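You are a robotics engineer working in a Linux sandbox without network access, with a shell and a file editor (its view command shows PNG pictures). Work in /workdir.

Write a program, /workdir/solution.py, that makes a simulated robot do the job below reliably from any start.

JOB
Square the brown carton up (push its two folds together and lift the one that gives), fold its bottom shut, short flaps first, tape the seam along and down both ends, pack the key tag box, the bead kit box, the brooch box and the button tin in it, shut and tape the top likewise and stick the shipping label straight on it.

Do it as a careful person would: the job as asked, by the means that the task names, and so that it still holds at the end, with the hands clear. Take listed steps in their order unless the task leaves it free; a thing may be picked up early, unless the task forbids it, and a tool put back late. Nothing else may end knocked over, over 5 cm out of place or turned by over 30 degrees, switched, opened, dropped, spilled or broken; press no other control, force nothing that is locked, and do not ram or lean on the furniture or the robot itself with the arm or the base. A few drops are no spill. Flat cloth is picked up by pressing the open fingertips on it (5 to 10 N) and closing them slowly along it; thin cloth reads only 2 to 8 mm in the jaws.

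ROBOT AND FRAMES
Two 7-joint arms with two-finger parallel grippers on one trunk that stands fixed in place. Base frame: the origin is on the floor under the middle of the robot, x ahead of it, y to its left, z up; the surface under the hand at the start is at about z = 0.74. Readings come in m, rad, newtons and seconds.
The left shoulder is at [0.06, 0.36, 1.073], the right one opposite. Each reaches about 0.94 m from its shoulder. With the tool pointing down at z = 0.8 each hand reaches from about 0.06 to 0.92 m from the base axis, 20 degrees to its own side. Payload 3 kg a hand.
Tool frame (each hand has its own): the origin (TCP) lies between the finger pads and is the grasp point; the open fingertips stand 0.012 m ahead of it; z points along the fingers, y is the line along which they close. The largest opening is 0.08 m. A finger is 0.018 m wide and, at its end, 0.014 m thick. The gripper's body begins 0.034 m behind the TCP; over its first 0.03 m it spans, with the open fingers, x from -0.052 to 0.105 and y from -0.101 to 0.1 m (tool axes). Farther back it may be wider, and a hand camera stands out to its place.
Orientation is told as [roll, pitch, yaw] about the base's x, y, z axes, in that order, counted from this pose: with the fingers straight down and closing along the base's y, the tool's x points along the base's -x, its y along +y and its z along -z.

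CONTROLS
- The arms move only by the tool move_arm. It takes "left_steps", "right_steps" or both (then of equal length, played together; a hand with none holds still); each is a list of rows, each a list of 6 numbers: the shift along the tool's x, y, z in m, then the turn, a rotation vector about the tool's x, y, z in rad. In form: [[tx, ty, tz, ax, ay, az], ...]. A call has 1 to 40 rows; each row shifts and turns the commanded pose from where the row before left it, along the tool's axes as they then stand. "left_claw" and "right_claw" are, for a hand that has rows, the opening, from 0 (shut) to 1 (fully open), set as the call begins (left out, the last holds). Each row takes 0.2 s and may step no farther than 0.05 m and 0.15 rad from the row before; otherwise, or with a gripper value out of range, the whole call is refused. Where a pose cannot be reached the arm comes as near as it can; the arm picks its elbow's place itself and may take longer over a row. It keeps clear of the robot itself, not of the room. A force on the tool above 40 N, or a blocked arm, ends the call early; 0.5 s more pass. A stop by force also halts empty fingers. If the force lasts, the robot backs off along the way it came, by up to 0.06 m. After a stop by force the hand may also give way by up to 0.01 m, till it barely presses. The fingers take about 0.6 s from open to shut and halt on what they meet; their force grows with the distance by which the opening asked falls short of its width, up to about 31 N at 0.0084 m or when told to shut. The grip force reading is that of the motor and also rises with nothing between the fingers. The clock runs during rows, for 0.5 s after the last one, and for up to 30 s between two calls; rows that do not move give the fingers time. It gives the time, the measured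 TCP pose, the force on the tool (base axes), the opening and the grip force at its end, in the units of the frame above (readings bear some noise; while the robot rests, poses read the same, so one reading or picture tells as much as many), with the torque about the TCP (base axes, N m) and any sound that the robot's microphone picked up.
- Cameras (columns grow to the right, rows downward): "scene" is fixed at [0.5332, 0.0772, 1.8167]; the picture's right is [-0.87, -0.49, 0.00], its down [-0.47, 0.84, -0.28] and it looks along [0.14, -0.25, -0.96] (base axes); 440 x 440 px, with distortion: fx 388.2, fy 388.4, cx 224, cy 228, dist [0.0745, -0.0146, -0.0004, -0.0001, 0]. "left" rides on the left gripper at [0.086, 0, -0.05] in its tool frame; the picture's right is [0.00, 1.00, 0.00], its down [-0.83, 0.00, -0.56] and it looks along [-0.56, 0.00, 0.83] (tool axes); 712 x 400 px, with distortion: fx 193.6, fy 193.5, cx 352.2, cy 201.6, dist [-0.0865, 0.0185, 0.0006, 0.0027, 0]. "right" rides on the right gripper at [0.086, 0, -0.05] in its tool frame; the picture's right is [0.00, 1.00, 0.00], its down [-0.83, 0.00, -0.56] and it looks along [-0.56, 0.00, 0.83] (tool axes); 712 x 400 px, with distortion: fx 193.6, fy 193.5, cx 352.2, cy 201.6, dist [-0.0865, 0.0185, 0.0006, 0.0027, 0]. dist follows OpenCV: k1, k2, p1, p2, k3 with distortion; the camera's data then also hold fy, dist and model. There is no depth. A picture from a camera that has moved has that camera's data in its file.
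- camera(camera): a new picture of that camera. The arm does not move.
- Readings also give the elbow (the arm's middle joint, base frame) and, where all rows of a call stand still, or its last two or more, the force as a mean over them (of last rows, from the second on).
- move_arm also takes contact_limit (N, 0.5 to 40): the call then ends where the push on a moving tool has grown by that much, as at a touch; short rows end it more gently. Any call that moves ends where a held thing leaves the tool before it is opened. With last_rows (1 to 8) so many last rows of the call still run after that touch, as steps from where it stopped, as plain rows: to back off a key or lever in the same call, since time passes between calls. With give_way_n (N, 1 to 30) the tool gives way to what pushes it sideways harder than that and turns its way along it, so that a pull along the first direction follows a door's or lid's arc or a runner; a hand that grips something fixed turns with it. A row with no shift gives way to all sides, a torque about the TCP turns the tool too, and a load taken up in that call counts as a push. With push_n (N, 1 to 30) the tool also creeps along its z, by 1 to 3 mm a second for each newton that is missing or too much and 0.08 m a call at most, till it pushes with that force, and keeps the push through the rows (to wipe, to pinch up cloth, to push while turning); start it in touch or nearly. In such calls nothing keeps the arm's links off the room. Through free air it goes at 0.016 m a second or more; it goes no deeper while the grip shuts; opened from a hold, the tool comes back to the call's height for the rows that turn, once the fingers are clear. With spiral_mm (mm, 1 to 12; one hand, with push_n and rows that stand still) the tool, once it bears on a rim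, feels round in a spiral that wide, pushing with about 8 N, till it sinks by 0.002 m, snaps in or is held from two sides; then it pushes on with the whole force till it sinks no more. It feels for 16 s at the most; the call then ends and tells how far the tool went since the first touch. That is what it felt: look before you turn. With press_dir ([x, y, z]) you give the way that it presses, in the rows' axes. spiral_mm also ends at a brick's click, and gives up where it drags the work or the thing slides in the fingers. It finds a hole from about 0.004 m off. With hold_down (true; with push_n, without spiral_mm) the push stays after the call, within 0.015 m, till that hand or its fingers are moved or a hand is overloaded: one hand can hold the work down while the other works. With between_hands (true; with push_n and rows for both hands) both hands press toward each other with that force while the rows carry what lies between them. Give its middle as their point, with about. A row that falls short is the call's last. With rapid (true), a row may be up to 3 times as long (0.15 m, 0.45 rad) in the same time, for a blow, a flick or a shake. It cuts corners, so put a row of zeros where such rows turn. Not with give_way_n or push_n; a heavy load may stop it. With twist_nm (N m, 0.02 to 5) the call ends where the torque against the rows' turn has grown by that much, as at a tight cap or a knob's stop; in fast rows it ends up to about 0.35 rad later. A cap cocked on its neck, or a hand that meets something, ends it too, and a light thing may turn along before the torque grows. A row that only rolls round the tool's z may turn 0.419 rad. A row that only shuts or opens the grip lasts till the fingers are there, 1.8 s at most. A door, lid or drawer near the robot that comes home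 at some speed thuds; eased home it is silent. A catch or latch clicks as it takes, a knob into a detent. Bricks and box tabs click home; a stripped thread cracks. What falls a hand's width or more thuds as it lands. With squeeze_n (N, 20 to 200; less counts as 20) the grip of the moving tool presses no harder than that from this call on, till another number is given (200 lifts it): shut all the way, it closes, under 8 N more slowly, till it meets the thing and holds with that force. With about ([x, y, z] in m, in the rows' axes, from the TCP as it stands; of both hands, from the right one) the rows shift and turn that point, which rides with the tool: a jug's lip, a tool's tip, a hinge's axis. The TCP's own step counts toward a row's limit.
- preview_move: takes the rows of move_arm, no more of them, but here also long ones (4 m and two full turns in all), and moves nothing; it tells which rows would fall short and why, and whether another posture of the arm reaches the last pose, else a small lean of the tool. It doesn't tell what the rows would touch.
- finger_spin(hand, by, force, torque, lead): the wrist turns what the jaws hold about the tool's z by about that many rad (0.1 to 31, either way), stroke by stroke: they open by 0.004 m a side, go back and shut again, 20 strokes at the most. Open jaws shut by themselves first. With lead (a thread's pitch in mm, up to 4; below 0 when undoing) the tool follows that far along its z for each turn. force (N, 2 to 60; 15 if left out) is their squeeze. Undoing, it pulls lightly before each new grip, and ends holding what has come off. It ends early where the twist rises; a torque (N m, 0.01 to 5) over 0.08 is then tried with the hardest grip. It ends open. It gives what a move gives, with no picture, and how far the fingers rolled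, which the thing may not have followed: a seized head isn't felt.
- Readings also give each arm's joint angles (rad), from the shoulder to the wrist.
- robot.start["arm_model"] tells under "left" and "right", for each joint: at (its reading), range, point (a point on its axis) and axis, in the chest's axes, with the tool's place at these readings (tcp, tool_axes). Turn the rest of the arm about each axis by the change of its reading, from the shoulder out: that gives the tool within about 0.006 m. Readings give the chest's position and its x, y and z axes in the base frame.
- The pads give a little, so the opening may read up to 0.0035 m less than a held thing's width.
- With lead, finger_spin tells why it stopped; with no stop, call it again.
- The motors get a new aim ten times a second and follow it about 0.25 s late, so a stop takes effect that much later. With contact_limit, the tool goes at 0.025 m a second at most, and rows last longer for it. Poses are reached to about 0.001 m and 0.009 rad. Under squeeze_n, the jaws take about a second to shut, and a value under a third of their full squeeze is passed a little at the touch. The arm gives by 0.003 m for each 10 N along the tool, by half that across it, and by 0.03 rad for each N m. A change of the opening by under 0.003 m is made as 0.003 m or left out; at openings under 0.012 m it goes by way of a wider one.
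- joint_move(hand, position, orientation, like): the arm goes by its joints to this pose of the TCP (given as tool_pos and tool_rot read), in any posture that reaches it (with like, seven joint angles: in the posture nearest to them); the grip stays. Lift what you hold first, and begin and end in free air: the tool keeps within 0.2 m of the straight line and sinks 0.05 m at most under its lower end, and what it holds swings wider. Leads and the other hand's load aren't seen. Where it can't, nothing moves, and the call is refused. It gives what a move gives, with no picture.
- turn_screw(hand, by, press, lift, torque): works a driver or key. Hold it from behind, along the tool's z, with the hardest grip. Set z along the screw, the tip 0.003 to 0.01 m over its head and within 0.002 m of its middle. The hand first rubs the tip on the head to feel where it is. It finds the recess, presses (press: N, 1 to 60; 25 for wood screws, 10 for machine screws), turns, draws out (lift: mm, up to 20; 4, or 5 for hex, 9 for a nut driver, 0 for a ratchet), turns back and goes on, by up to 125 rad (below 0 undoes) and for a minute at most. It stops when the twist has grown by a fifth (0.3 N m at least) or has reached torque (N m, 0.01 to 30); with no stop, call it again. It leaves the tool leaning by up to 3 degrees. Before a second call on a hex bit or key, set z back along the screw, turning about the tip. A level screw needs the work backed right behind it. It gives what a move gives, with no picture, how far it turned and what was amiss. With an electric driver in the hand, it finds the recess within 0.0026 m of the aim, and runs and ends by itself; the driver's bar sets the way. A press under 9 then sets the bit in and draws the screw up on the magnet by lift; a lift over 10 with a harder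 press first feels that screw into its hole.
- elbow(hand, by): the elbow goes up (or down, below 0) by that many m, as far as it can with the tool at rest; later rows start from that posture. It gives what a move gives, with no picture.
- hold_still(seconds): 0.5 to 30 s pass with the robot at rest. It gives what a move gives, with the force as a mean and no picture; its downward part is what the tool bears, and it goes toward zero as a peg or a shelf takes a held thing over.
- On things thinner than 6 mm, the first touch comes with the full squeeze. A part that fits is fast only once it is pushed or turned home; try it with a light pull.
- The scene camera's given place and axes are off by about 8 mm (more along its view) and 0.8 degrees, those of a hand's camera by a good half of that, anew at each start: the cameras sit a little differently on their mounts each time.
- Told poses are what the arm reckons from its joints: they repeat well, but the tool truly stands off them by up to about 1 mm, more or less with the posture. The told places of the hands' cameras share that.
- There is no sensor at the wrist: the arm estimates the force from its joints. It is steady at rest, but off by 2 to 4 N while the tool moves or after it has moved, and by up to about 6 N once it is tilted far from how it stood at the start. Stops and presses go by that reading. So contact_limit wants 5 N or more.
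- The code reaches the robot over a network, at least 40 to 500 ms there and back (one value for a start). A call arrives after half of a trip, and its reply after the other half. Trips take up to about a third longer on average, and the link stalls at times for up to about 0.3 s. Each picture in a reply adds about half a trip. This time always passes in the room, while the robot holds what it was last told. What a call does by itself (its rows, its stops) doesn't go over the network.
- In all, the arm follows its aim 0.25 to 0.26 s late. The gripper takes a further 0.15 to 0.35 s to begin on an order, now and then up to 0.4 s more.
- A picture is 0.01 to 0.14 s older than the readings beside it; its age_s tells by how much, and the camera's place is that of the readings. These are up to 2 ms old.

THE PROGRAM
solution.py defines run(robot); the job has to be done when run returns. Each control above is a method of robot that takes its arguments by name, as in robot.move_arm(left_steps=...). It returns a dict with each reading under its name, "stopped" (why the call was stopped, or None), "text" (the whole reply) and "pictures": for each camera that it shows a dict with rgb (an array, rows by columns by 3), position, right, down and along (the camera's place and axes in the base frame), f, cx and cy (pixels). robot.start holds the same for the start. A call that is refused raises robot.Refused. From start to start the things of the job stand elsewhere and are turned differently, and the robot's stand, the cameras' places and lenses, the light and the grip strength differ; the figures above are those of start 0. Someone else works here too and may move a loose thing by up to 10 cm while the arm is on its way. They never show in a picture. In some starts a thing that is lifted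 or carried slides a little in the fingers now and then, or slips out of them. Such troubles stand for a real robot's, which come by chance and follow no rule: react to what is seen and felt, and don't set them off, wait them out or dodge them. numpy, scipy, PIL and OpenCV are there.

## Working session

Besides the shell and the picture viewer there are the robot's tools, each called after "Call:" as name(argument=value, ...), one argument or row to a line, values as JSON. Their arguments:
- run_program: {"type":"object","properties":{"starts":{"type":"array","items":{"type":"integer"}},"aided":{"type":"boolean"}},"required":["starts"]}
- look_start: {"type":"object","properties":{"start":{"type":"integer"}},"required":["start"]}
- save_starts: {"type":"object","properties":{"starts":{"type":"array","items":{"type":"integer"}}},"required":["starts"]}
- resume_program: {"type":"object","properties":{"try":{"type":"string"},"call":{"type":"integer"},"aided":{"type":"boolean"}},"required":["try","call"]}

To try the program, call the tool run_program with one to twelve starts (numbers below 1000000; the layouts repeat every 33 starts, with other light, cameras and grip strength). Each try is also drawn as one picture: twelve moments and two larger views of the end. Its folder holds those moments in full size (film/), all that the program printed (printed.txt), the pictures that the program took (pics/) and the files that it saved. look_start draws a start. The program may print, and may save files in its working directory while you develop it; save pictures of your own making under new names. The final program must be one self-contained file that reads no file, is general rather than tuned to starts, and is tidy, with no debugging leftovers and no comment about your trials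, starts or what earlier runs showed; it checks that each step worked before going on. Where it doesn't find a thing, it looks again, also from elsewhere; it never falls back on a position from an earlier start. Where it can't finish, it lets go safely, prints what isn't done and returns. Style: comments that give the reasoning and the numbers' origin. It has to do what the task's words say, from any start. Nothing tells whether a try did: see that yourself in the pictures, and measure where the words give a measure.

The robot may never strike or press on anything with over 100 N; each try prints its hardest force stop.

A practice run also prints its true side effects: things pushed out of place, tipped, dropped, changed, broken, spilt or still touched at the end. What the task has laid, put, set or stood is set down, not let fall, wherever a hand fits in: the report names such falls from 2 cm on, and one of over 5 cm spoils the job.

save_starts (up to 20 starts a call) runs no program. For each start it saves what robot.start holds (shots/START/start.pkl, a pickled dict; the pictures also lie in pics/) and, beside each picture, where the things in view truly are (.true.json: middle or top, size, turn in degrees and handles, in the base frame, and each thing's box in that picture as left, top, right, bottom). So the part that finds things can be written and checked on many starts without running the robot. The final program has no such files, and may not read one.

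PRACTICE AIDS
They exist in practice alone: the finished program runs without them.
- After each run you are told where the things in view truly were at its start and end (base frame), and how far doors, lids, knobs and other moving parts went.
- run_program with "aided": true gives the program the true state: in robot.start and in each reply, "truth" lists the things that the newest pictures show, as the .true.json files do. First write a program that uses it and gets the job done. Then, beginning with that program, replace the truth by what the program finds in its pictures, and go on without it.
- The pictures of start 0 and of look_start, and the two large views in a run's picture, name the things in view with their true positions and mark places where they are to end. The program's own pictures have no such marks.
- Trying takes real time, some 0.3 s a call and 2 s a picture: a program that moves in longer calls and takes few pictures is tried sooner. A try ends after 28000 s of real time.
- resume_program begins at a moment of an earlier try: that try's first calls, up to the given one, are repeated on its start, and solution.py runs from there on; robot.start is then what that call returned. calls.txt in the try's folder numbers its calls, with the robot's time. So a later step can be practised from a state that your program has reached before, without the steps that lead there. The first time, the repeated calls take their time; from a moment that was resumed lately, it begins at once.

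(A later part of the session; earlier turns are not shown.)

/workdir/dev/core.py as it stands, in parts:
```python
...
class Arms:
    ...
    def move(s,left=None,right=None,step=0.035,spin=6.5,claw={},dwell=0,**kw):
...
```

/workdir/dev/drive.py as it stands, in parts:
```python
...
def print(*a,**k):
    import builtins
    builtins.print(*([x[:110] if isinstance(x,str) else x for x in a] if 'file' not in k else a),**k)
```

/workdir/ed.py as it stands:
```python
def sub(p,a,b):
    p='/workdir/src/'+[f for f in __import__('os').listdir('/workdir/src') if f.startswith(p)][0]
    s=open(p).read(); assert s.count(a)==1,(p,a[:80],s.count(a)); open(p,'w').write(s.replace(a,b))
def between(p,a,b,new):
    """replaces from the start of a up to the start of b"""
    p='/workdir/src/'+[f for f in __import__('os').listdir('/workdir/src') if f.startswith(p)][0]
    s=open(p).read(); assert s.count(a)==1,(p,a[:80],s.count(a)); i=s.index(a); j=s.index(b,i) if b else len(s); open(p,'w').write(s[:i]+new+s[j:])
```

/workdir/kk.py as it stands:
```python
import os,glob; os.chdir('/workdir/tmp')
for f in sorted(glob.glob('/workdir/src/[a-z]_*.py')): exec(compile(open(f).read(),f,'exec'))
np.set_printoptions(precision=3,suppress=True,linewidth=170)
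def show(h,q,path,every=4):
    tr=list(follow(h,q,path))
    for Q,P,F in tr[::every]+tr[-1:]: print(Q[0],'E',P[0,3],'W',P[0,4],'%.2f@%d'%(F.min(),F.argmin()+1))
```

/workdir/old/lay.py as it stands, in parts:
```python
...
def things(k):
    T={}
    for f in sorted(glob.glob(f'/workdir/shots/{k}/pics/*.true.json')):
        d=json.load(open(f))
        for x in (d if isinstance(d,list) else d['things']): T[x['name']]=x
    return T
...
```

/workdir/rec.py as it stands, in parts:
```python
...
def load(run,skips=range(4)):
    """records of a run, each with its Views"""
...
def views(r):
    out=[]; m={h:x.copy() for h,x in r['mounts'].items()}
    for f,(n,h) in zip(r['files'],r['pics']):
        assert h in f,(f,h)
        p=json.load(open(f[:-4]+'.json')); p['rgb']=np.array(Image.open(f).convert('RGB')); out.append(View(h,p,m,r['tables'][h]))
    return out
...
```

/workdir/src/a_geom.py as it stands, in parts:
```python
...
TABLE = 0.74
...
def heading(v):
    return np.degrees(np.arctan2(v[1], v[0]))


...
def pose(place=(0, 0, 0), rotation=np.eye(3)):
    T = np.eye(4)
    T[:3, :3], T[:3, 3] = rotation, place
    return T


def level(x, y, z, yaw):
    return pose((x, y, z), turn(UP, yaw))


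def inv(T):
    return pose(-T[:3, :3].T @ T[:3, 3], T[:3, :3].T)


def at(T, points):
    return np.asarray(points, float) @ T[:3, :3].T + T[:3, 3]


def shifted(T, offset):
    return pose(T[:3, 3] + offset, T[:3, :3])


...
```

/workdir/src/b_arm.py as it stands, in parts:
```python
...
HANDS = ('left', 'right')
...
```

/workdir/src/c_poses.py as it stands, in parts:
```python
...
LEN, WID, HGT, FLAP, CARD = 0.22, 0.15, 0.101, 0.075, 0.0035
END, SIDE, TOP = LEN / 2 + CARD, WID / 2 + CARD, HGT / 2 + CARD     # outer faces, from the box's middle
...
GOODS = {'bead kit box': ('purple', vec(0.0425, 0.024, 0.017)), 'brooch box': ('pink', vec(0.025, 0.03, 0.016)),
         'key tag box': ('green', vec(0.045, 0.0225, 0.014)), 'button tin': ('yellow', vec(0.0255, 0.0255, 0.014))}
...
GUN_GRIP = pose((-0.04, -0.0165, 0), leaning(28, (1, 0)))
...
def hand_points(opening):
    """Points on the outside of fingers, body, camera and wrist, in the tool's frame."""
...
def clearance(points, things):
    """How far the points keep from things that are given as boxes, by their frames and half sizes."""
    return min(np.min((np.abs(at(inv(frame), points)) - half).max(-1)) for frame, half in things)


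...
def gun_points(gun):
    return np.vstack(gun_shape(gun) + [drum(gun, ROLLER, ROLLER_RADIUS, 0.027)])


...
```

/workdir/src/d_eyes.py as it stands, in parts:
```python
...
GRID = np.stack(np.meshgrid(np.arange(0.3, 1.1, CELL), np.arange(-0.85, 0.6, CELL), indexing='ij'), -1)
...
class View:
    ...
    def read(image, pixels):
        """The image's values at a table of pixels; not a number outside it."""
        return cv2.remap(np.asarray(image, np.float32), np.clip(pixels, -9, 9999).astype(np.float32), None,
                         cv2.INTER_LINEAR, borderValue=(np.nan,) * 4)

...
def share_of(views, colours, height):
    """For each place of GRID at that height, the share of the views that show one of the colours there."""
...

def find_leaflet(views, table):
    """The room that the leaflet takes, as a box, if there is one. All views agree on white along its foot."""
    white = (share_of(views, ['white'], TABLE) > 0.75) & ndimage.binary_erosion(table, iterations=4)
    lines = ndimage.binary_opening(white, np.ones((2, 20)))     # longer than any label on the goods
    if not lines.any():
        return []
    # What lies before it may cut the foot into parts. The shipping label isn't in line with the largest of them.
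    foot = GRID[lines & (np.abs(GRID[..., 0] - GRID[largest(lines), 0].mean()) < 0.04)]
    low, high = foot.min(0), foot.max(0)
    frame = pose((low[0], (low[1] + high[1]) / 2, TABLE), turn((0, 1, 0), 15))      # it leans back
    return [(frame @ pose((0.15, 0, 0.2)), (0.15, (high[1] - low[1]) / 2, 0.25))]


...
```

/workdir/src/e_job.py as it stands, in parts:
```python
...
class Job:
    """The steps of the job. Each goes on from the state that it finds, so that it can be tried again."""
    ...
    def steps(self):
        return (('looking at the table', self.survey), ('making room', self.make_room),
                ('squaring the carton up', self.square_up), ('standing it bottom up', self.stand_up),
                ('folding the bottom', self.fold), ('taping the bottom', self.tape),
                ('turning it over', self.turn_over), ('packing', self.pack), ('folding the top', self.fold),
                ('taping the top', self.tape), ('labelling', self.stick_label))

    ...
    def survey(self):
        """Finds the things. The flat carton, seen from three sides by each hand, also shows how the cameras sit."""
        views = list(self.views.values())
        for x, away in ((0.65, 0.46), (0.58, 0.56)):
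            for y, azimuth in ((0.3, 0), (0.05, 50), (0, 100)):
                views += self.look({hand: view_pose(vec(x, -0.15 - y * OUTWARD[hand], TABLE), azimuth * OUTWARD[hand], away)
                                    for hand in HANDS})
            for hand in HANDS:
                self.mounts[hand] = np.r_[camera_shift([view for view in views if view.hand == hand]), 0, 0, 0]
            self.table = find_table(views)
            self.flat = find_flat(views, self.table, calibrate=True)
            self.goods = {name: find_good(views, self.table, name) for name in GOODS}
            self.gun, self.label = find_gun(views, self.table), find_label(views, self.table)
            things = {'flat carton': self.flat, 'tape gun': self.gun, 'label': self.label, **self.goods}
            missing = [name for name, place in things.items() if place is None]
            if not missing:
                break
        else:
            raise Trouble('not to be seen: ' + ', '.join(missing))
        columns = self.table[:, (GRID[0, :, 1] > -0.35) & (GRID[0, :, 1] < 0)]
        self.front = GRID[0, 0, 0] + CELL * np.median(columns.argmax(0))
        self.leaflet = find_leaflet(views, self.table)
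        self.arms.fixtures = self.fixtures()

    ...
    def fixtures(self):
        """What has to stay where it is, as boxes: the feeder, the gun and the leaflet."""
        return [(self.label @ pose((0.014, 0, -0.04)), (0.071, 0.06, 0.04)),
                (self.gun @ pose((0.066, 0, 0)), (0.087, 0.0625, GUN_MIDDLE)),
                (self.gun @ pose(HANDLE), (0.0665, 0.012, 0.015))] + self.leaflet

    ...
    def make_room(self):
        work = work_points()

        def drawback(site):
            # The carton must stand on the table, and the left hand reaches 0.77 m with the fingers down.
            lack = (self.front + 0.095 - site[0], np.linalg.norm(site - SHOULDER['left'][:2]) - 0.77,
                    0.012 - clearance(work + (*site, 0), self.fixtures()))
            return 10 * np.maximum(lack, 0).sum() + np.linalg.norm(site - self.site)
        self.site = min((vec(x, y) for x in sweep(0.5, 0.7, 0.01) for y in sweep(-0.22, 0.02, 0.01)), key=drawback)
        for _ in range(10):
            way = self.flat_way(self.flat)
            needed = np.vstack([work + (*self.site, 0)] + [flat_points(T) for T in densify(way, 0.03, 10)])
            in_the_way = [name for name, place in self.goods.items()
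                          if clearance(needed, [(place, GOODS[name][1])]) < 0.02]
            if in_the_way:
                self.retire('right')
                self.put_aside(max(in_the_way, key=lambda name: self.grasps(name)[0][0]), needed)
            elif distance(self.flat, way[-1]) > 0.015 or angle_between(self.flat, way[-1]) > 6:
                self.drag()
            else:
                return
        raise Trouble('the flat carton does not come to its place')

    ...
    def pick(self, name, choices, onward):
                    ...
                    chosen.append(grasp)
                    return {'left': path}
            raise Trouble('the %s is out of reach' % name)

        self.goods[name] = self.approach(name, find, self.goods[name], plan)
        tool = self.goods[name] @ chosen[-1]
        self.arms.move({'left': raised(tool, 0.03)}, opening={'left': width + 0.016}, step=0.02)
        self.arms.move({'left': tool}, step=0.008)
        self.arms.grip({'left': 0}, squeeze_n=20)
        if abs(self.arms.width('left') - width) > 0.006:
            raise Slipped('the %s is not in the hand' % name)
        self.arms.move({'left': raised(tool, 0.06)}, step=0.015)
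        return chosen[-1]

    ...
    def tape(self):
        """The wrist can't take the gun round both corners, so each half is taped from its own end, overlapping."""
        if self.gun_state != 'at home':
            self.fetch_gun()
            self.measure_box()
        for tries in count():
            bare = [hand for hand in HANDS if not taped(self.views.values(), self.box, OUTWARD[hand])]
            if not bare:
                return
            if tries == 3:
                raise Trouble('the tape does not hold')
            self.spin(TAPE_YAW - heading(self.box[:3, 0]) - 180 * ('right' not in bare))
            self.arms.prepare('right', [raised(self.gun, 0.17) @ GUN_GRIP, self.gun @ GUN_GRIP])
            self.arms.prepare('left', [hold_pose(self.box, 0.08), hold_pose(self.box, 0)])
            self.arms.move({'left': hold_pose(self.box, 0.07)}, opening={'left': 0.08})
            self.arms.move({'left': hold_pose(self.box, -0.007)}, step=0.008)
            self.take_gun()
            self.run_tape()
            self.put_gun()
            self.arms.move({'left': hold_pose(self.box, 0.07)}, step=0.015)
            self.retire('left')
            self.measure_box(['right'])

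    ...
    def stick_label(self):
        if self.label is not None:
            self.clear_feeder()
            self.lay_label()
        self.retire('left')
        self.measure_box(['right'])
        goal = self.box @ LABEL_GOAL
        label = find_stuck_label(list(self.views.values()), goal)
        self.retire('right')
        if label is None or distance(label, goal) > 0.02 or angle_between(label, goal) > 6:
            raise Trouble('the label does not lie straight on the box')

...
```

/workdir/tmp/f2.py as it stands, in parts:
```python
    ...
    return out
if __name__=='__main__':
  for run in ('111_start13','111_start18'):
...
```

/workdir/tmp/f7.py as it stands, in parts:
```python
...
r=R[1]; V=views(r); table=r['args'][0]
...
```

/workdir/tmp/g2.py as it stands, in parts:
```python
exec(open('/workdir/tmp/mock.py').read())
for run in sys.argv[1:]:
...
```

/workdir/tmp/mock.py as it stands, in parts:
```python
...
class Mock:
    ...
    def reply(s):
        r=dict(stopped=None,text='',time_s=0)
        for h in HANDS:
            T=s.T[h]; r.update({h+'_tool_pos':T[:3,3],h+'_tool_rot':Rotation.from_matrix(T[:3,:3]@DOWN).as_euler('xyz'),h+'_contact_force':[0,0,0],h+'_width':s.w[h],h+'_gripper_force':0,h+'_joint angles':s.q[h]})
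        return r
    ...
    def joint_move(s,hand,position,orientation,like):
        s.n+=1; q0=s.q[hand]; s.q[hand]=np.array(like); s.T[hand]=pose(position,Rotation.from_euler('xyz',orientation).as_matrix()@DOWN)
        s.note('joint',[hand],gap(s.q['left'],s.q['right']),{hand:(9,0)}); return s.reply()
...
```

```bash
cd /workdir && cat > tmp/e.py <<'E'
exec(open('/workdir/ed.py').read())
between('d',"def find_leaflet","    low, high = foot",'''def find_leaflet(views, table, label):
    """The room that the leaflet takes, as a box, if there is one. All views agree on white along its foot."""
    white = (share_of(views, ['white'], TABLE) > 0.75) & ndimage.binary_erosion(table, iterations=4)
    white &= np.linalg.norm(GRID - label[:2, 3], axis=2) > 0.16
    foot = GRID[ndimage.binary_opening(white, np.ones((2, 20)))]        # longer than any label on the goods
    if not len(foot):
        return []
''')
sub('e',"find_leaflet(views, self.table)","find_leaflet(views, self.table, self.label)")
E
python3 tmp/e.py; cd tmp; cat > g3.py <<'E'
exec(open('/workdir/rec.py').read())
for d in sorted(glob.glob('/workdir/runs/11[56]_*')):
    run=d.split('/')[-1]; r=[r for r in load(run) if r['name']=='find_label'][0]; V=views(r)
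    S=pickle.load(open(d+'/state_01.pkl','rb')); J=S['job']
    L=find_leaflet(V,J['table'],J['label']); t=r['truth'].get('leaflet')
    print(run,[np.round(np.r_[at(F,(-.15,0,-.2))[:2],h[1]],3) for F,h in L],t and (t['centre'],t['yaw']))
    J['leaflet']=L; pickle.dump(S,open(d+'/state_01.pkl','wb'))
E
python3 g3.py
```

```text
115_start1 [array([ 1.03 , -0.242,  0.098])] None
115_start18 [array([ 0.95 , -0.182,  0.208])] None
115_start2 [] None
115_start24 [array([ 1.04 , -0.117,  0.208])] None
115_start28 [] None
115_start3 [array([ 1.025, -0.12 ,  0.21 ])] None
116_start33 [array([ 0.97 , -0.372,  0.213])] None
116_start37 [array([ 0.825, -0.315,  0.23 ])] ([0.923, -0.301, 0.873], -85.0)
116_start38 [array([1.04, 0.  , 0.22])] None
116_start39 [array([ 0.9  , -0.265,  0.22 ])] None
116_start40 [array([ 0.89 , -0.035,  0.205])] None
116_start41 [array([ 0.89 , -0.335,  0.225])] None
116_start42 [array([ 0.965, -0.115,  0.205])] None
116_start43 [array([ 1.015, -0.242,  0.198])] None
116_start44 [array([ 0.89 , -0.017,  0.218])] None
116_start45 [array([1.05 , 0.023, 0.093])] None
116_start46 [array([ 0.95 , -0.282,  0.213])] None
116_start47 [array([ 0.895, -0.307,  0.223])] None
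```

```bash
cd /workdir/tmp && cat > world.py <<'E'
"""whole job on the kinematic mock: world.py first last seed layouts..."""
import os; os.environ['OMP_NUM_THREADS']=os.environ['OPENBLAS_NUM_THREADS']='1'
exec(open('/workdir/tmp/mock.py').read())
import glob,re,traceback
HAVE={}
for f in sorted(glob.glob('/workdir/runs/*/state_01.pkl')): HAVE[int(re.search(r'start(\d+)',f).group(1))%33]=f.split('/')[3]
JOB=None
def where():
    st=[f for f in traceback.extract_stack() if f.filename=='<string>' and f.name in Job.__dict__ and f.name not in('attempt',)]
    return '<'.join(f.name for f in st[::-1][:2])
class World(Mock):
    def reply(s):
        r=Mock.reply(s); r['text']='heard: rip'
        for h in HANDS: r[h+'_gripper_force']=20*(s.held.get(h,0)>0)
        return r
    held={}
    def move_arm(s,**k):
        s.tag=where(); T0=dict(s.T); r=Mock.move_arm(s,**k); job=JOB
        for h in HANDS:
            if k.get(h+'_claw')==0 and k.get('squeeze_n') and 'label' not in s.tag: s.w[h]=s.held[h]=0.022 if h=='right' else 2*GOODS[s.picking][1][1]
            elif k.get(h+'_claw',0)>0: s.held[h]=0
            if h+'_steps' not in k: continue
            T=T0[h]; things={'feeder':job.fixtures0[0],**{'leaflet':b for b in job.leaflet},**{n:(p,GOODS[n][1]) for n,p in job.goods.items() if not(h=='left' and n==s.picking)}}
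            if 'lay_label' in s.tag and h=='left': del things['feeder']
            if 'gun' not in s.tag and 'tape' not in s.tag: things['gun']=job.fixtures0[1]; things['handle']=job.fixtures0[2]
            if job.box is not None and re.match('pick|put_aside|take_gun|grip_gun|put_gun|look|retire|approach',s.tag): things['box']=(job.box,(END,SIDE,TOP+FLAP*(min(job.flaps)<30)))
            P=[]
            for row in k[h+'_steps']:
                T=T@pose(row[:3],Rotation.from_rotvec(row[3:]).as_matrix()); P.append(at(T,hand_points(s.w[h] if not k.get(h+'_claw')==0 else 0)))
                if s.held.get(h) and h=='right' and 'run_tape' not in s.tag: P.append(gun_points(T@inv(GUN_GRIP)))
            P=np.vstack(P)
            for n,b in things.items():
                c=clearance(P,[b])
                if c<0.003: s.hits.append((s.tag,h[0]+'/'+n,c))
        return s.reply()
def play(layout,first=1,last=10,seed=0,verbose=False):
    global JOB,find_good,find_gun,find_label,taped,in_box,on_feeder,find_stuck_label
    rng=np.random.default_rng(seed*100+layout)
    S=pickle.load(open('/workdir/runs/%s/state_01.pkl'%HAVE[layout],'rb'))
    job=JOB=Job.__new__(Job); job.__dict__.update(dict(leaflet=[],former=[],inside={},gun_state='at home')); job.__dict__.update(S['job'])
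    def jog(T,d,a): return level(*(T[:2,3]+rng.normal(0,d,2)),T[2,3],heading(T[:3,0])+rng.normal(0,a)) if T[2,2]>0.9 else T
    if seed:
        job.goods={n:jog(p,0.002,2) for n,p in job.goods.items()}; job.label=jog(job.label,0.002,1); job.gun=jog(job.gun,0.002,1); job.flat=jog(job.flat,0.002,1)
    R=job.robot=World(S['now'],S['aim'],verbose); R.held={}; R.hits=[]; R.picking=None; job.arms=Arms(R); job.arms.fixtures=job.fixtures0=job.fixtures()
    job.picture=lambda hand:None; job.views={}; job.see_flat=lambda v:job.flat; st=dict(runs=0,put=set(),aside=[])
    def see_box(v): job.box=jog(job.box,0.003*bool(seed),1.5*bool(seed)); return job.box
    job.see_box=see_box
    def feel(hand,direction,force,give,reach): job.arms.move({hand:shifted(job.arms.aim[hand],0.008*direction)}); return 0.008
    job.feel=feel
    find_good=lambda v,t,n:job.goods[n]; find_gun=lambda v,t:job.gun; find_label=lambda v,t:job.label; on_feeder=lambda *a:False; find_stuck_label=lambda v,g:g
    taped=lambda v,b,end:st['runs']>=2 or st['runs']==1 and end>0
    in_box=lambda v,b,n:1000*(n in st['put'])
    def wrapped(name,before=None,after=None):
        f=getattr(job,name)
        def g(*a,**k):
            if before: before(*a)
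            r=f(*a,**k)
            if after: after(*a)
            return r
        setattr(job,name,g)
    wrapped('run_tape',after=lambda:st.update(runs=st['runs']+1)); wrapped('tape',before=lambda:st.update(runs=0))
    wrapped('pick',before=lambda n,*a:setattr(R,'picking',n)); wrapped('put_in',after=lambda n,*a:st['put'].add(n))
    wrapped('put_aside',after=lambda n,*a:(st['aside'].append('%s(%.2f,%.2f)'%(n[:3],*job.goods[n][:2,3])),setattr(R,'picking',None)))
    out=[]; t0=time.time()
    for k,(name,step) in enumerate(job.steps()):
        if k<first or k>last: continue
        R.picking=None
        try: step()
        except Trouble as e: out.append('FAILED %s: %s'%(name,e)); break
    flags={}
    def flag(key,v): flags[key]=min(flags.get(key,9),v)
    for n,tag,what,worst,free in R.notes:
        if worst[0]<0.02: flag('%s gap %s/%s'%(tag if what=='move' else 'joint',*worst[1:]),worst[0])
        for h,(f,i) in free.items():
            if f<0.08: flag('%s %s free(%d)'%(tag,h[0],i),f)
    for tag,n,c in R.hits: flag('%s %s'%(tag,n),c)
    return '== %d/%d site %s %s %s (%.0fs)'%(layout,seed,np.round(job.site,2),' '.join(st['aside']),' '.join(out),time.time()-t0)+''.join('\n     %s %.3f'%kv for kv in flags.items())
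def safe(a):
    try: return play(*a)
    except Exception: return '== %s CRASH %s'%(a,traceback.format_exc()[-700:])
if __name__=='__main__':
    from multiprocessing import Pool
    first,last=map(int,sys.argv[1:3]); seeds=list(map(int,sys.argv[3].split(','))); L=list(map(int,sys.argv[4:])) or sorted(HAVE)
    for r in Pool(os.cpu_count()).imap(safe,[(l,first,last,s) for l in L for s in seeds]): print(r,flush=True)
E
sed -i "s/s.n+=1; q0=s.q\[hand\];/s.n+=1; s.tag=where() if 'where' in globals() else ''; q0=s.q[hand];/" mock.py; nproc; cat ../kk.py; time python3 world.py 1 10 0 24 1
```

```text
2
import os,glob; os.chdir('/workdir/tmp')
for f in sorted(glob.glob('/workdir/src/[a-z]_*.py')): exec(compile(open(f).read(),f,'exec'))
np.set_printoptions(precision=3,suppress=True,linewidth=170)
def show(h,q,path,every=4):
    tr=list(follow(h,q,path))
    for Q,P,F in tr[::every]+tr[-1:]: print(Q[0],'E',P[0,3],'W',P[0,4],'%.2f@%d'%(F.min(),F.argmin()+1))
== (24, 1, 10, 0) CRASH p
    self.move({hand: self.aim[hand] for hand in opening}, opening=opening, **options)
    ~~~~~~~~~^^^^^^^^^^^^^^^^^^^^^^^^^^^^^^^^^^^^^^^^^^^^^^^^^^^^^^^^^^^^^^^^^^^^^^^^
  File "/workdir/src/b_arm.py", line 155, in move
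    self.now = self.robot.move_arm(**steps, **claws, **options)
               ~~~~~~~~~~~~~~~~~~~^^^^^^^^^^^^^^^^^^^^^^^^^^^^^
  File "/workdir/tmp/world.py", line 20, in move_arm
    if k.get(h+'_claw')==0 and k.get('squeeze_n') and 'label' not in s.tag: s.w[h]=s.held[h]=0.022 if h=='right' else 2*GOODS[s.picking][1][1]
                                                                                                                        ~~~~~^^^^^^^^^^^
KeyError: None

== (1, 1, 10, 0) CRASH p
    self.move({hand: self.aim[hand] for hand in opening}, opening=opening, **options)
    ~~~~~~~~~^^^^^^^^^^^^^^^^^^^^^^^^^^^^^^^^^^^^^^^^^^^^^^^^^^^^^^^^^^^^^^^^^^^^^^^^
  File "/workdir/src/b_arm.py", line 155, in move
    self.now = self.robot.move_arm(**steps, **claws, **options)
               ~~~~~~~~~~~~~~~~~~~^^^^^^^^^^^^^^^^^^^^^^^^^^^^^
  File "/workdir/tmp/world.py", line 20, in move_arm
    if k.get(h+'_claw')==0 and k.get('squeeze_n') and 'label' not in s.tag: s.w[h]=s.held[h]=0.022 if h=='right' else 2*GOODS[s.picking][1][1]
                                                                                                                        ~~~~~^^^^^^^^^^^
KeyError: None

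real	0m24.563s
user	0m46.171s
sys	0m0.114s
```

```bash
cd /workdir; ls; wc -l src/*.py; cat mk.sh; cat ed.py
```

```text
col.py
dev
ed.py
kk.py
kt.py
last.sh
lay.py
lg.sh
lg2.sh
lq.sh
mk.sh
old
pics
plans.py
rec.py
runs
shots
solution.py
src
start0
tab.py
tmp
v.py
  133 src/a_geom.py
  239 src/b_arm.py
  266 src/c_poses.py
  379 src/d_eyes.py
  787 src/e_job.py
 1804 total
#!/bin/bash
# mk.sh [last step] [run_dir step] [extra dev file]: builds a development solution.py
cd /workdir
python3 - "$@" <<'PY'
import sys,glob,base64,zlib,pickle,ast
a=sys.argv[1:]; last=int(a[0]) if a else 99; state=''
if len(a)>2:
    f=glob.glob('runs/%s*/state_%02d.pkl'%(a[1],int(a[2])))[0]; raw=open(f,'rb').read(); state=base64.b64encode(zlib.compress(raw)).decode()
    print('resume',f.split('/')[1],'call',pickle.loads(raw)['n'])
s=''.join(open(f).read() for f in sorted(glob.glob('src/*.py'))+['dev/hooks.py','dev/drive.py']+a[3:])+'LAST=%d\nSTATE=%r\n'%(last,state)
ast.parse(s); open('solution.py','w').write(s)
PY
def sub(p,a,b):
    p='/workdir/src/'+[f for f in __import__('os').listdir('/workdir/src') if f.startswith(p)][0]
    s=open(p).read(); assert s.count(a)==1,(p,a[:80],s.count(a)); open(p,'w').write(s.replace(a,b))
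def between(p,a,b,new):
    """replaces from the start of a up to the start of b"""
    p='/workdir/src/'+[f for f in __import__('os').listdir('/workdir/src') if f.startswith(p)][0]
    s=open(p).read(); assert s.count(a)==1,(p,a[:80],s.count(a)); i=s.index(a); j=s.index(b,i) if b else len(s); open(p,'w').write(s[:i]+new+s[j:])
```

```bash
cd /workdir; cat src/a_geom.py src/b_arm.py
```

```text
from contextlib import suppress
from itertools import count, product

import cv2
import numpy as np
from scipy import ndimage, optimize
from scipy.spatial.transform import Rotation

# ---------------------------------------------------------------- geometry
# Poses are 4 x 4 matrices, lengths are in metres and angles in degrees unless said otherwise.

UP = np.array([0., 0., 1.])
TABLE = 0.74


class Trouble(Exception):
    """A step did not work and cannot be made good."""


class Slipped(Trouble):
    """What a hand held has left it."""


class Hindered(Trouble):
    """A hand has stopped short of its aim without touching anything, as it does before the other arm."""


def vec(*values):
    return np.array(values, float)


def unit(v):
    return np.asarray(v, float) / np.linalg.norm(v)


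def sind(angle):
    return np.sin(np.radians(angle))


def cosd(angle):
    return np.cos(np.radians(angle))


def heading(v):
    return np.degrees(np.arctan2(v[1], v[0]))


def wrap(angle, period=360):
    return (angle + period / 2) % period - period / 2


def turn(axis, angle):
    return Rotation.from_rotvec(unit(axis) * np.radians(angle)).as_matrix()


def pose(place=(0, 0, 0), rotation=np.eye(3)):
    T = np.eye(4)
    T[:3, :3], T[:3, 3] = rotation, place
    return T


def level(x, y, z, yaw):
    return pose((x, y, z), turn(UP, yaw))


def inv(T):
    return pose(-T[:3, :3].T @ T[:3, 3], T[:3, :3].T)


def at(T, points):
    return np.asarray(points, float) @ T[:3, :3].T + T[:3, 3]


def shifted(T, offset):
    return pose(T[:3, 3] + offset, T[:3, :3])


def raised(T, height):
    return shifted(T, UP * height)


def backed(T, distance):
    """The tool pose T drawn back along its fingers."""
    return T @ pose((0, 0, -distance))


def axes(z, x):
    """The rotation with that z axis whose x axis lies as near to x as it can."""
    z = unit(z)
    x = unit(np.asarray(x, float) - np.dot(x, z) * z)
    return np.column_stack([x, np.cross(z, x), z])


def placed(point, rotation, local):
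    """The pose with that rotation which brings its own point `local` to `point`."""
    return pose(np.asarray(point, float) - rotation @ np.asarray(local, float), rotation)


def about(point, axis, angle):
    return placed(point, turn(axis, angle), point)


def angle_between(A, B):
    return np.degrees(np.arccos(np.clip((np.trace(A[:3, :3].T @ B[:3, :3]) - 1) / 2, -1, 1)))


def distance(A, B):
    return np.linalg.norm(A[:3, 3] - B[:3, 3])


def blend(A, B, share):
    spin = Rotation.from_matrix(A[:3, :3].T @ B[:3, :3]).as_rotvec()
    return pose(A[:3, 3] + share * (B[:3, 3] - A[:3, 3]),
                A[:3, :3] @ Rotation.from_rotvec(spin * share).as_matrix())


def pieces(A, B, step, spin):
    return max(1, int(np.ceil(max(distance(A, B) / step, angle_between(A, B) / spin) - 1e-3)))


def densify(path, step=0.02, spin=4):
    dense = [path[0]]
    for A, B in zip(path, path[1:]):
        n = pieces(A, B, step, spin)
        dense += [blend(A, B, (i + 1) / n) for i in range(n)]
    return dense


def sweep(first, last, step):
    """Values from first to last, both included, no farther apart than step."""
    return np.linspace(first, last, max(1, int(np.ceil(abs(last - first) / step - 1e-6))) + 1)


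# ---------------------------------------------------------------- the arms
# The rows of move_arm are followed by the least joint motion, so where the joints end up depends on
# the posture that a path is begun in. Paths are therefore rehearsed on this model of the arm (link
# lengths and ranges as in robot.start["arm_model"], the ranges less 0.035 rad that the arm keeps off).

HANDS = ('left', 'right')
DOWN = np.diag([-1., 1., -1.])          # the tool's axes at orientation [0, 0, 0]
JOINT_LOW = vec(-2.862, -1.728, -2.862, 0.105, -2.862, -0.576, -3.648)
JOINT_HIGH = vec(2.862, 1.728, 2.862, 3.037, 2.862, 3.124, 2.077)
SHOULDER = {'left': vec(0.06, 0.36, 1.073), 'right': vec(0.06, -0.36, 1.073)}
MIRROR = {'left': vec(-1, 1, -1, 1, -1, 1, -1), 'right': np.ones(7)}
LINKS = np.array([(0, 0, 0), (0, 0, 0), (0, 0, 0.316), (0.0825, 0, 0), (-0.0825, 0, 0.384), (0, 0, 0),
                  (-0.088, 0, 0.107)])
FLANGE = 0.1                            # from the last joint to the TCP
SAFE_HEIGHT = 1.1                       # a hand is clear of all that stands on the table from here up


def spins(k, angles):
    """Rotations about the coordinate axis k by an array of angles in rad."""
    i, j = (k + 1) % 3, (k + 2) % 3
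    R = np.zeros(np.shape(angles) + (3, 3))
    R[..., k, k] = 1
    R[..., i, i] = R[..., j, j] = np.cos(angles)
    R[..., j, i] = np.sin(angles)
    R[..., i, j] = -np.sin(angles)
    return R


def chain(hand, Q):
    """For postures Q (n x 7): the tool's axes and place, and each joint's place and axis."""
    R, p = np.eye(3)[None], np.tile(SHOULDER[hand], (len(Q), 1))
    places, directions = [], []
    for i in range(7):
        k = 1 if i % 2 else 2
        p = p + R @ LINKS[i]
        R = R @ spins(k, Q[:, i] * MIRROR[hand][i])
        places.append(p)
        directions.append(R[:, :, k] * MIRROR[hand][i])
    return R, p + R[:, :, 2] * FLANGE, np.stack(places, 1), np.stack(directions, 1)


def postures(hand, T, samples=48):
    """Postures that reach T: the last joint is sampled and the other six follow in closed form."""
    q7 = np.tile(np.linspace(JOINT_LOW[6], JOINT_HIGH[6], samples), 2)
    branch = np.repeat([1., -1.], samples)
    R6 = T[:3, :3] @ spins(2, -q7 * MIRROR[hand][6])
    reach = SHOULDER[hand] - T[:3, 3] + R6 @ (LINKS[6] + UP * FLANGE)
    upper, fore = LINKS[2] + LINKS[3], LINKS[4]
    a, b = np.linalg.norm(upper), np.linalg.norm(fore)
    with np.errstate(invalid='ignore'):
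        q4 = (np.pi - np.arccos((a * a + b * b - (reach * reach).sum(1)) / (2 * a * b))
              + np.arctan2(upper[0], upper[2]) + np.arctan2(-fore[0], fore[2]))
        v4 = spins(1, -q4) @ -upper - fore
        v6 = np.einsum('nji,nj->ni', R6, reach)
        q6 = np.arctan2(-v6[:, 0], v6[:, 2]) + branch * np.arccos(v4[:, 2] / np.hypot(v6[:, 0], v6[:, 2]))
    q6 = wrap(q6 - 1.3, 2 * np.pi) + 1.3
    u = np.einsum('nij,nj->ni', spins(1, q6), v6)
    q5 = wrap(np.arctan2(v4[:, 1], v4[:, 0]) - np.arctan2(u[:, 1], u[:, 0]), 2 * np.pi)
    S = R6 @ spins(1, -q6) @ spins(2, -q5) @ spins(1, -q4)
    Q = np.vstack([np.c_[np.arctan2(s * S[:, 1, 2], s * S[:, 0, 2]), s * np.arccos(np.clip(S[:, 2, 2], -1, 1)),
                         np.arctan2(s * S[:, 2, 1], -s * S[:, 2, 0]), q4, q5, q6, q7 * MIRROR[hand][6]]
                   for s in (1, -1)]) * MIRROR[hand]
    return Q[np.isfinite(Q).all(1)]


def freedom(hand, Q, avoid=()):
    """What is left of each range, in rad, and of the room round elbow and forearm (0.2 m count as 1 rad): the
    room to the trunk, to the table and to the boxes in `avoid`, each given by its frame and half sizes."""
    left = np.minimum(Q - JOINT_LOW, JOINT_HIGH - Q)
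    left[:, 3] = np.minimum(left[:, 3], Q[:, 3] - 0.6)      # the arm is straight at 0.47 rad
    _, _, places, directions = chain(hand, Q)
    elbow, wrist = places[:, 3], places[:, 4]
    # The forearm is 0.05 m thick round these points; toward the wrist it is cranked to the inner side.
    forearm = np.array([wrist + MIRROR[hand][0] * (aside * directions[:, 5] - back * directions[:, 4])
                        for back, aside in ((0, -0.02), (0, 0.08), (0.1, 0.07), (0.2, 0.04))])
    room = [np.hypot(*elbow[:, :2].T) - 0.2, elbow[:, 2] - 0.88, np.hypot(*wrist[:, :2].T) - 0.25,
            forearm[..., 2].min(0) - TABLE - 0.05]
    room += [np.linalg.norm(np.maximum(np.abs(at(inv(frame), forearm)) - half, 0), axis=2).min(0) - 0.05
             for frame, half in avoid]
    return np.c_[left, 5 * np.transpose(room)]


def follow(hand, Q, path, avoid=()):
    """Yields postures, joint places and freedoms along the path as the arm would go it from each of Q."""
    Q = np.array(Q, float).reshape(-1, 7)
    for T in densify(path):
        before = Q
        for _ in range(2):
            R, p, places, directions = chain(hand, Q)
            D = T[:3, :3] @ R.transpose(0, 2, 1)
            error = np.c_[T[:3, 3] - p, 0.15 * (D[:, 2, 1] - D[:, 1, 2]), 0.15 * (D[:, 0, 2] - D[:, 2, 0]),
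                          0.15 * (D[:, 1, 0] - D[:, 0, 1])]
            J = np.concatenate([np.cross(directions, p[:, None] - places), 0.3 * directions], 2)
            Q = Q + (J @ np.linalg.solve(J.transpose(0, 2, 1) @ J + 2.5e-5 * np.eye(6), error[..., None]))[..., 0]
        # Near a singular posture the joints race or the tool falls behind; both count as lost freedom.
        yield Q, places, np.c_[freedom(hand, Q, avoid), 2 * (0.5 - np.abs(Q - before).max(1)),
                               1 - 250 * np.linalg.norm(error, axis=1)]


def rehearse(hand, Q, path, avoid=()):
    """The least freedom along the path for each starting posture; below 0 the path is not followed."""
    return np.min([free.min(1) for _, _, free in follow(hand, Q, path, avoid)], 0)


def best_posture(hand, path, avoid=()):
    """The posture to begin the path in, with its least freedom."""
    Q = postures(hand, path[0])
    Q = Q[freedom(hand, Q).min(1) > -0.1]
    if not len(Q):
        return None, -9.
    least = rehearse(hand, Q, path, avoid)
    # The arm won't keep to the rehearsal exactly, so the postures nearby must not do much worse.
    least = np.minimum(least, np.where(np.abs(Q[:, None] - Q).max(2) < 0.3, least + 0.4, 9).min(1))
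    return Q[least.argmax()], least.max()


class Arms:
    """Moves the hands along paths of absolute poses and keeps the newest readings."""

    def __init__(self, robot):
        self.robot, self.now, self.fixtures, self.sounds = robot, robot.start, [], ''
        self.aim = {hand: self.measured(hand) for hand in HANDS}

    def measured(self, hand):
        tilt = Rotation.from_euler('xyz', self.now[hand + '_tool_rot']).as_matrix()
        return pose(self.now[hand + '_tool_pos'], tilt @ DOWN)

    def force(self, hand):
        return np.array(self.now[hand + '_contact_force'])

    def width(self, hand):
        return self.now[hand + '_width']

    def holds(self, hand):
        return self.now[hand + '_gripper_force'] > 10 and self.width(hand) > 0.015

    def joints(self, hand):
        return np.array(self.now[hand + '_joint angles'])

    def move(self, paths, step=0.04, spin=7, opening=None, dwell=0, **options):
        """Takes each hand of `paths` through its poses, in step with the other, in rows of at most `step`
        and `spin`. Returns whether a touch that was asked for ended the move."""
        paths = {hand: [path] if isinstance(path, np.ndarray) else path for hand, path in paths.items()}
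        dense = {hand: [self.aim[hand]] for hand in paths}
        for goals in zip(*paths.values()):
            n = max(pieces(dense[hand][-1], goal, step, spin) for hand, goal in zip(paths, goals))
            for hand, goal in zip(paths, goals):
                begin = dense[hand][-1]
                dense[hand] += [blend(begin, goal, (i + 1) / n) for i in range(n)]
        dense = {hand: path + [path[-1]] * dwell for hand, path in dense.items()}
        claws = {hand + '_claw': float(np.clip(gap / 0.08, 0, 1)) for hand, gap in (opening or {}).items()}
        for first in range(0, len(next(iter(dense.values()))) - 1, 40):
            part = {hand: path[first:first + 41] for hand, path in dense.items()}
            steps = {hand + '_steps': [self.row(A, B) for A, B in zip(path, path[1:])] for hand, path in part.items()}
            self.now = self.robot.move_arm(**steps, **claws, **options)
            claws = {}
            if self.arrive({hand: path[-1] for hand, path in part.items()}, 'contact_limit' in options):
                return True
        return False

    def arrive(self, goals, touch=False):
        """Takes note of how a move ended. Gives whether it was by a touch, and raises what else has stopped it."""
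        stopped = self.now['stopped']
        # The arm gives 0.3 mm a newton; what lies beyond twice that was not reached.
        short = [hand for hand, T in goals.items() if angle_between(self.measured(hand), T) > 4
                 or distance(self.measured(hand), T) > 0.006 + np.linalg.norm(self.force(hand)) / 1500]
        self.aim.update({hand: self.measured(hand) if short else T for hand, T in goals.items()})
        self.sounds += ''.join(line for line in self.now['text'].splitlines() if line.startswith('heard'))
        if stopped:     # a stop also takes the push off a hand that holds still
            self.aim = {hand: self.measured(hand) for hand in HANDS}
        if stopped and 'left the tool' in stopped:
            raise Slipped('what was held has left the hand')
        if stopped and not touch:
            raise Trouble(stopped)
        if short and not stopped:
            raise Hindered('the %s hand fell short' % short[0])
        return bool(stopped)

    @staticmethod
    def row(A, B):
        D = inv(A) @ B
        return [float(v) for v in (*D[:3, 3], *Rotation.from_matrix(D[:3, :3]).as_rotvec())]

    def grip(self, opening, **options):
        self.move({hand: self.aim[hand] for hand in opening}, opening=opening, **options)

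    def swing(self, hand, T, posture):
        """Goes to T in the given posture, by the joints."""
        orientation = Rotation.from_matrix(T[:3, :3] @ DOWN).as_euler('xyz')
        try:
            self.now = self.robot.joint_move(hand=hand, position=T[:3, 3].tolist(), orientation=orientation.tolist(),
                                             like=posture.tolist())
        except self.robot.Refused:
            raise Hindered('the %s arm finds no way' % hand)
        self.arrive({hand: T})

    @staticmethod
    def overhead(hand, T):
        """The pose from which T is come down on: at a safe height, and no farther out than is easily reached."""
        wrist = at(T, (0, 0, -0.2)) + UP * max(0., SAFE_HEIGHT - T[2, 3])
        out = (wrist - SHOULDER[hand]) * (1, 1, 0)
        excess = max(0., np.linalg.norm(out) - np.sqrt(max(0.68 ** 2 - (wrist[2] - SHOULDER[hand][2]) ** 2, 0.1)))
        return shifted(T, wrist - at(T, (0, 0, -0.2)) - excess * unit(out))

    def ease(self, hand, path, avoid=()):
        """The freedom that a path leaves the arm at best."""
        return best_posture(hand, [self.overhead(hand, path[0])] + path, [*self.fixtures, *avoid])[1]

    def easiest(self, hand, paths, avoid=(), enough=9):
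        """The number of the first path that leaves the arm enough freedom, or of the one that leaves it most."""
        return int(np.argmax([min(self.ease(hand, path, avoid), enough) for path in paths]))

    def ease_now(self, hand, path, avoid=()):
        """The freedom that a path leaves the arm if it is gone from the present posture."""
        return rehearse(hand, self.joints(hand), [self.aim[hand]] + path, [*self.fixtures, *avoid])[0]

    def prepare(self, hand, path, avoid=()):
        """Brings a hand over the beginning of a path, in a posture that can go all of it."""
        way = [self.overhead(hand, self.aim[hand]), self.overhead(hand, path[0])]
        posture, direct = None, self.ease_now(hand, way + path, avoid)
        if direct < 0.45:
            posture, best = best_posture(hand, way[1:] + path, [*self.fixtures, *avoid])
        if posture is None or direct > best - min(0.15, abs(best) / 4):
            self.move({hand: way})
        else:
            self.move({hand: way[0]})
            self.swing(hand, way[1], posture)

    def prepare_all(self, paths, middle, avoid=()):
        """Prepares the hands in turn, first the one nearest to the middle, unless the other arm is in its way."""
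        order = sorted(paths, key=lambda hand: np.linalg.norm(self.aim[hand][:2, 3] - middle))
        try:
            for hand in order:
                self.prepare(hand, paths[hand], avoid)
        except Hindered:
            for hand in order[::-1]:
                self.prepare(hand, paths[hand], avoid)
```

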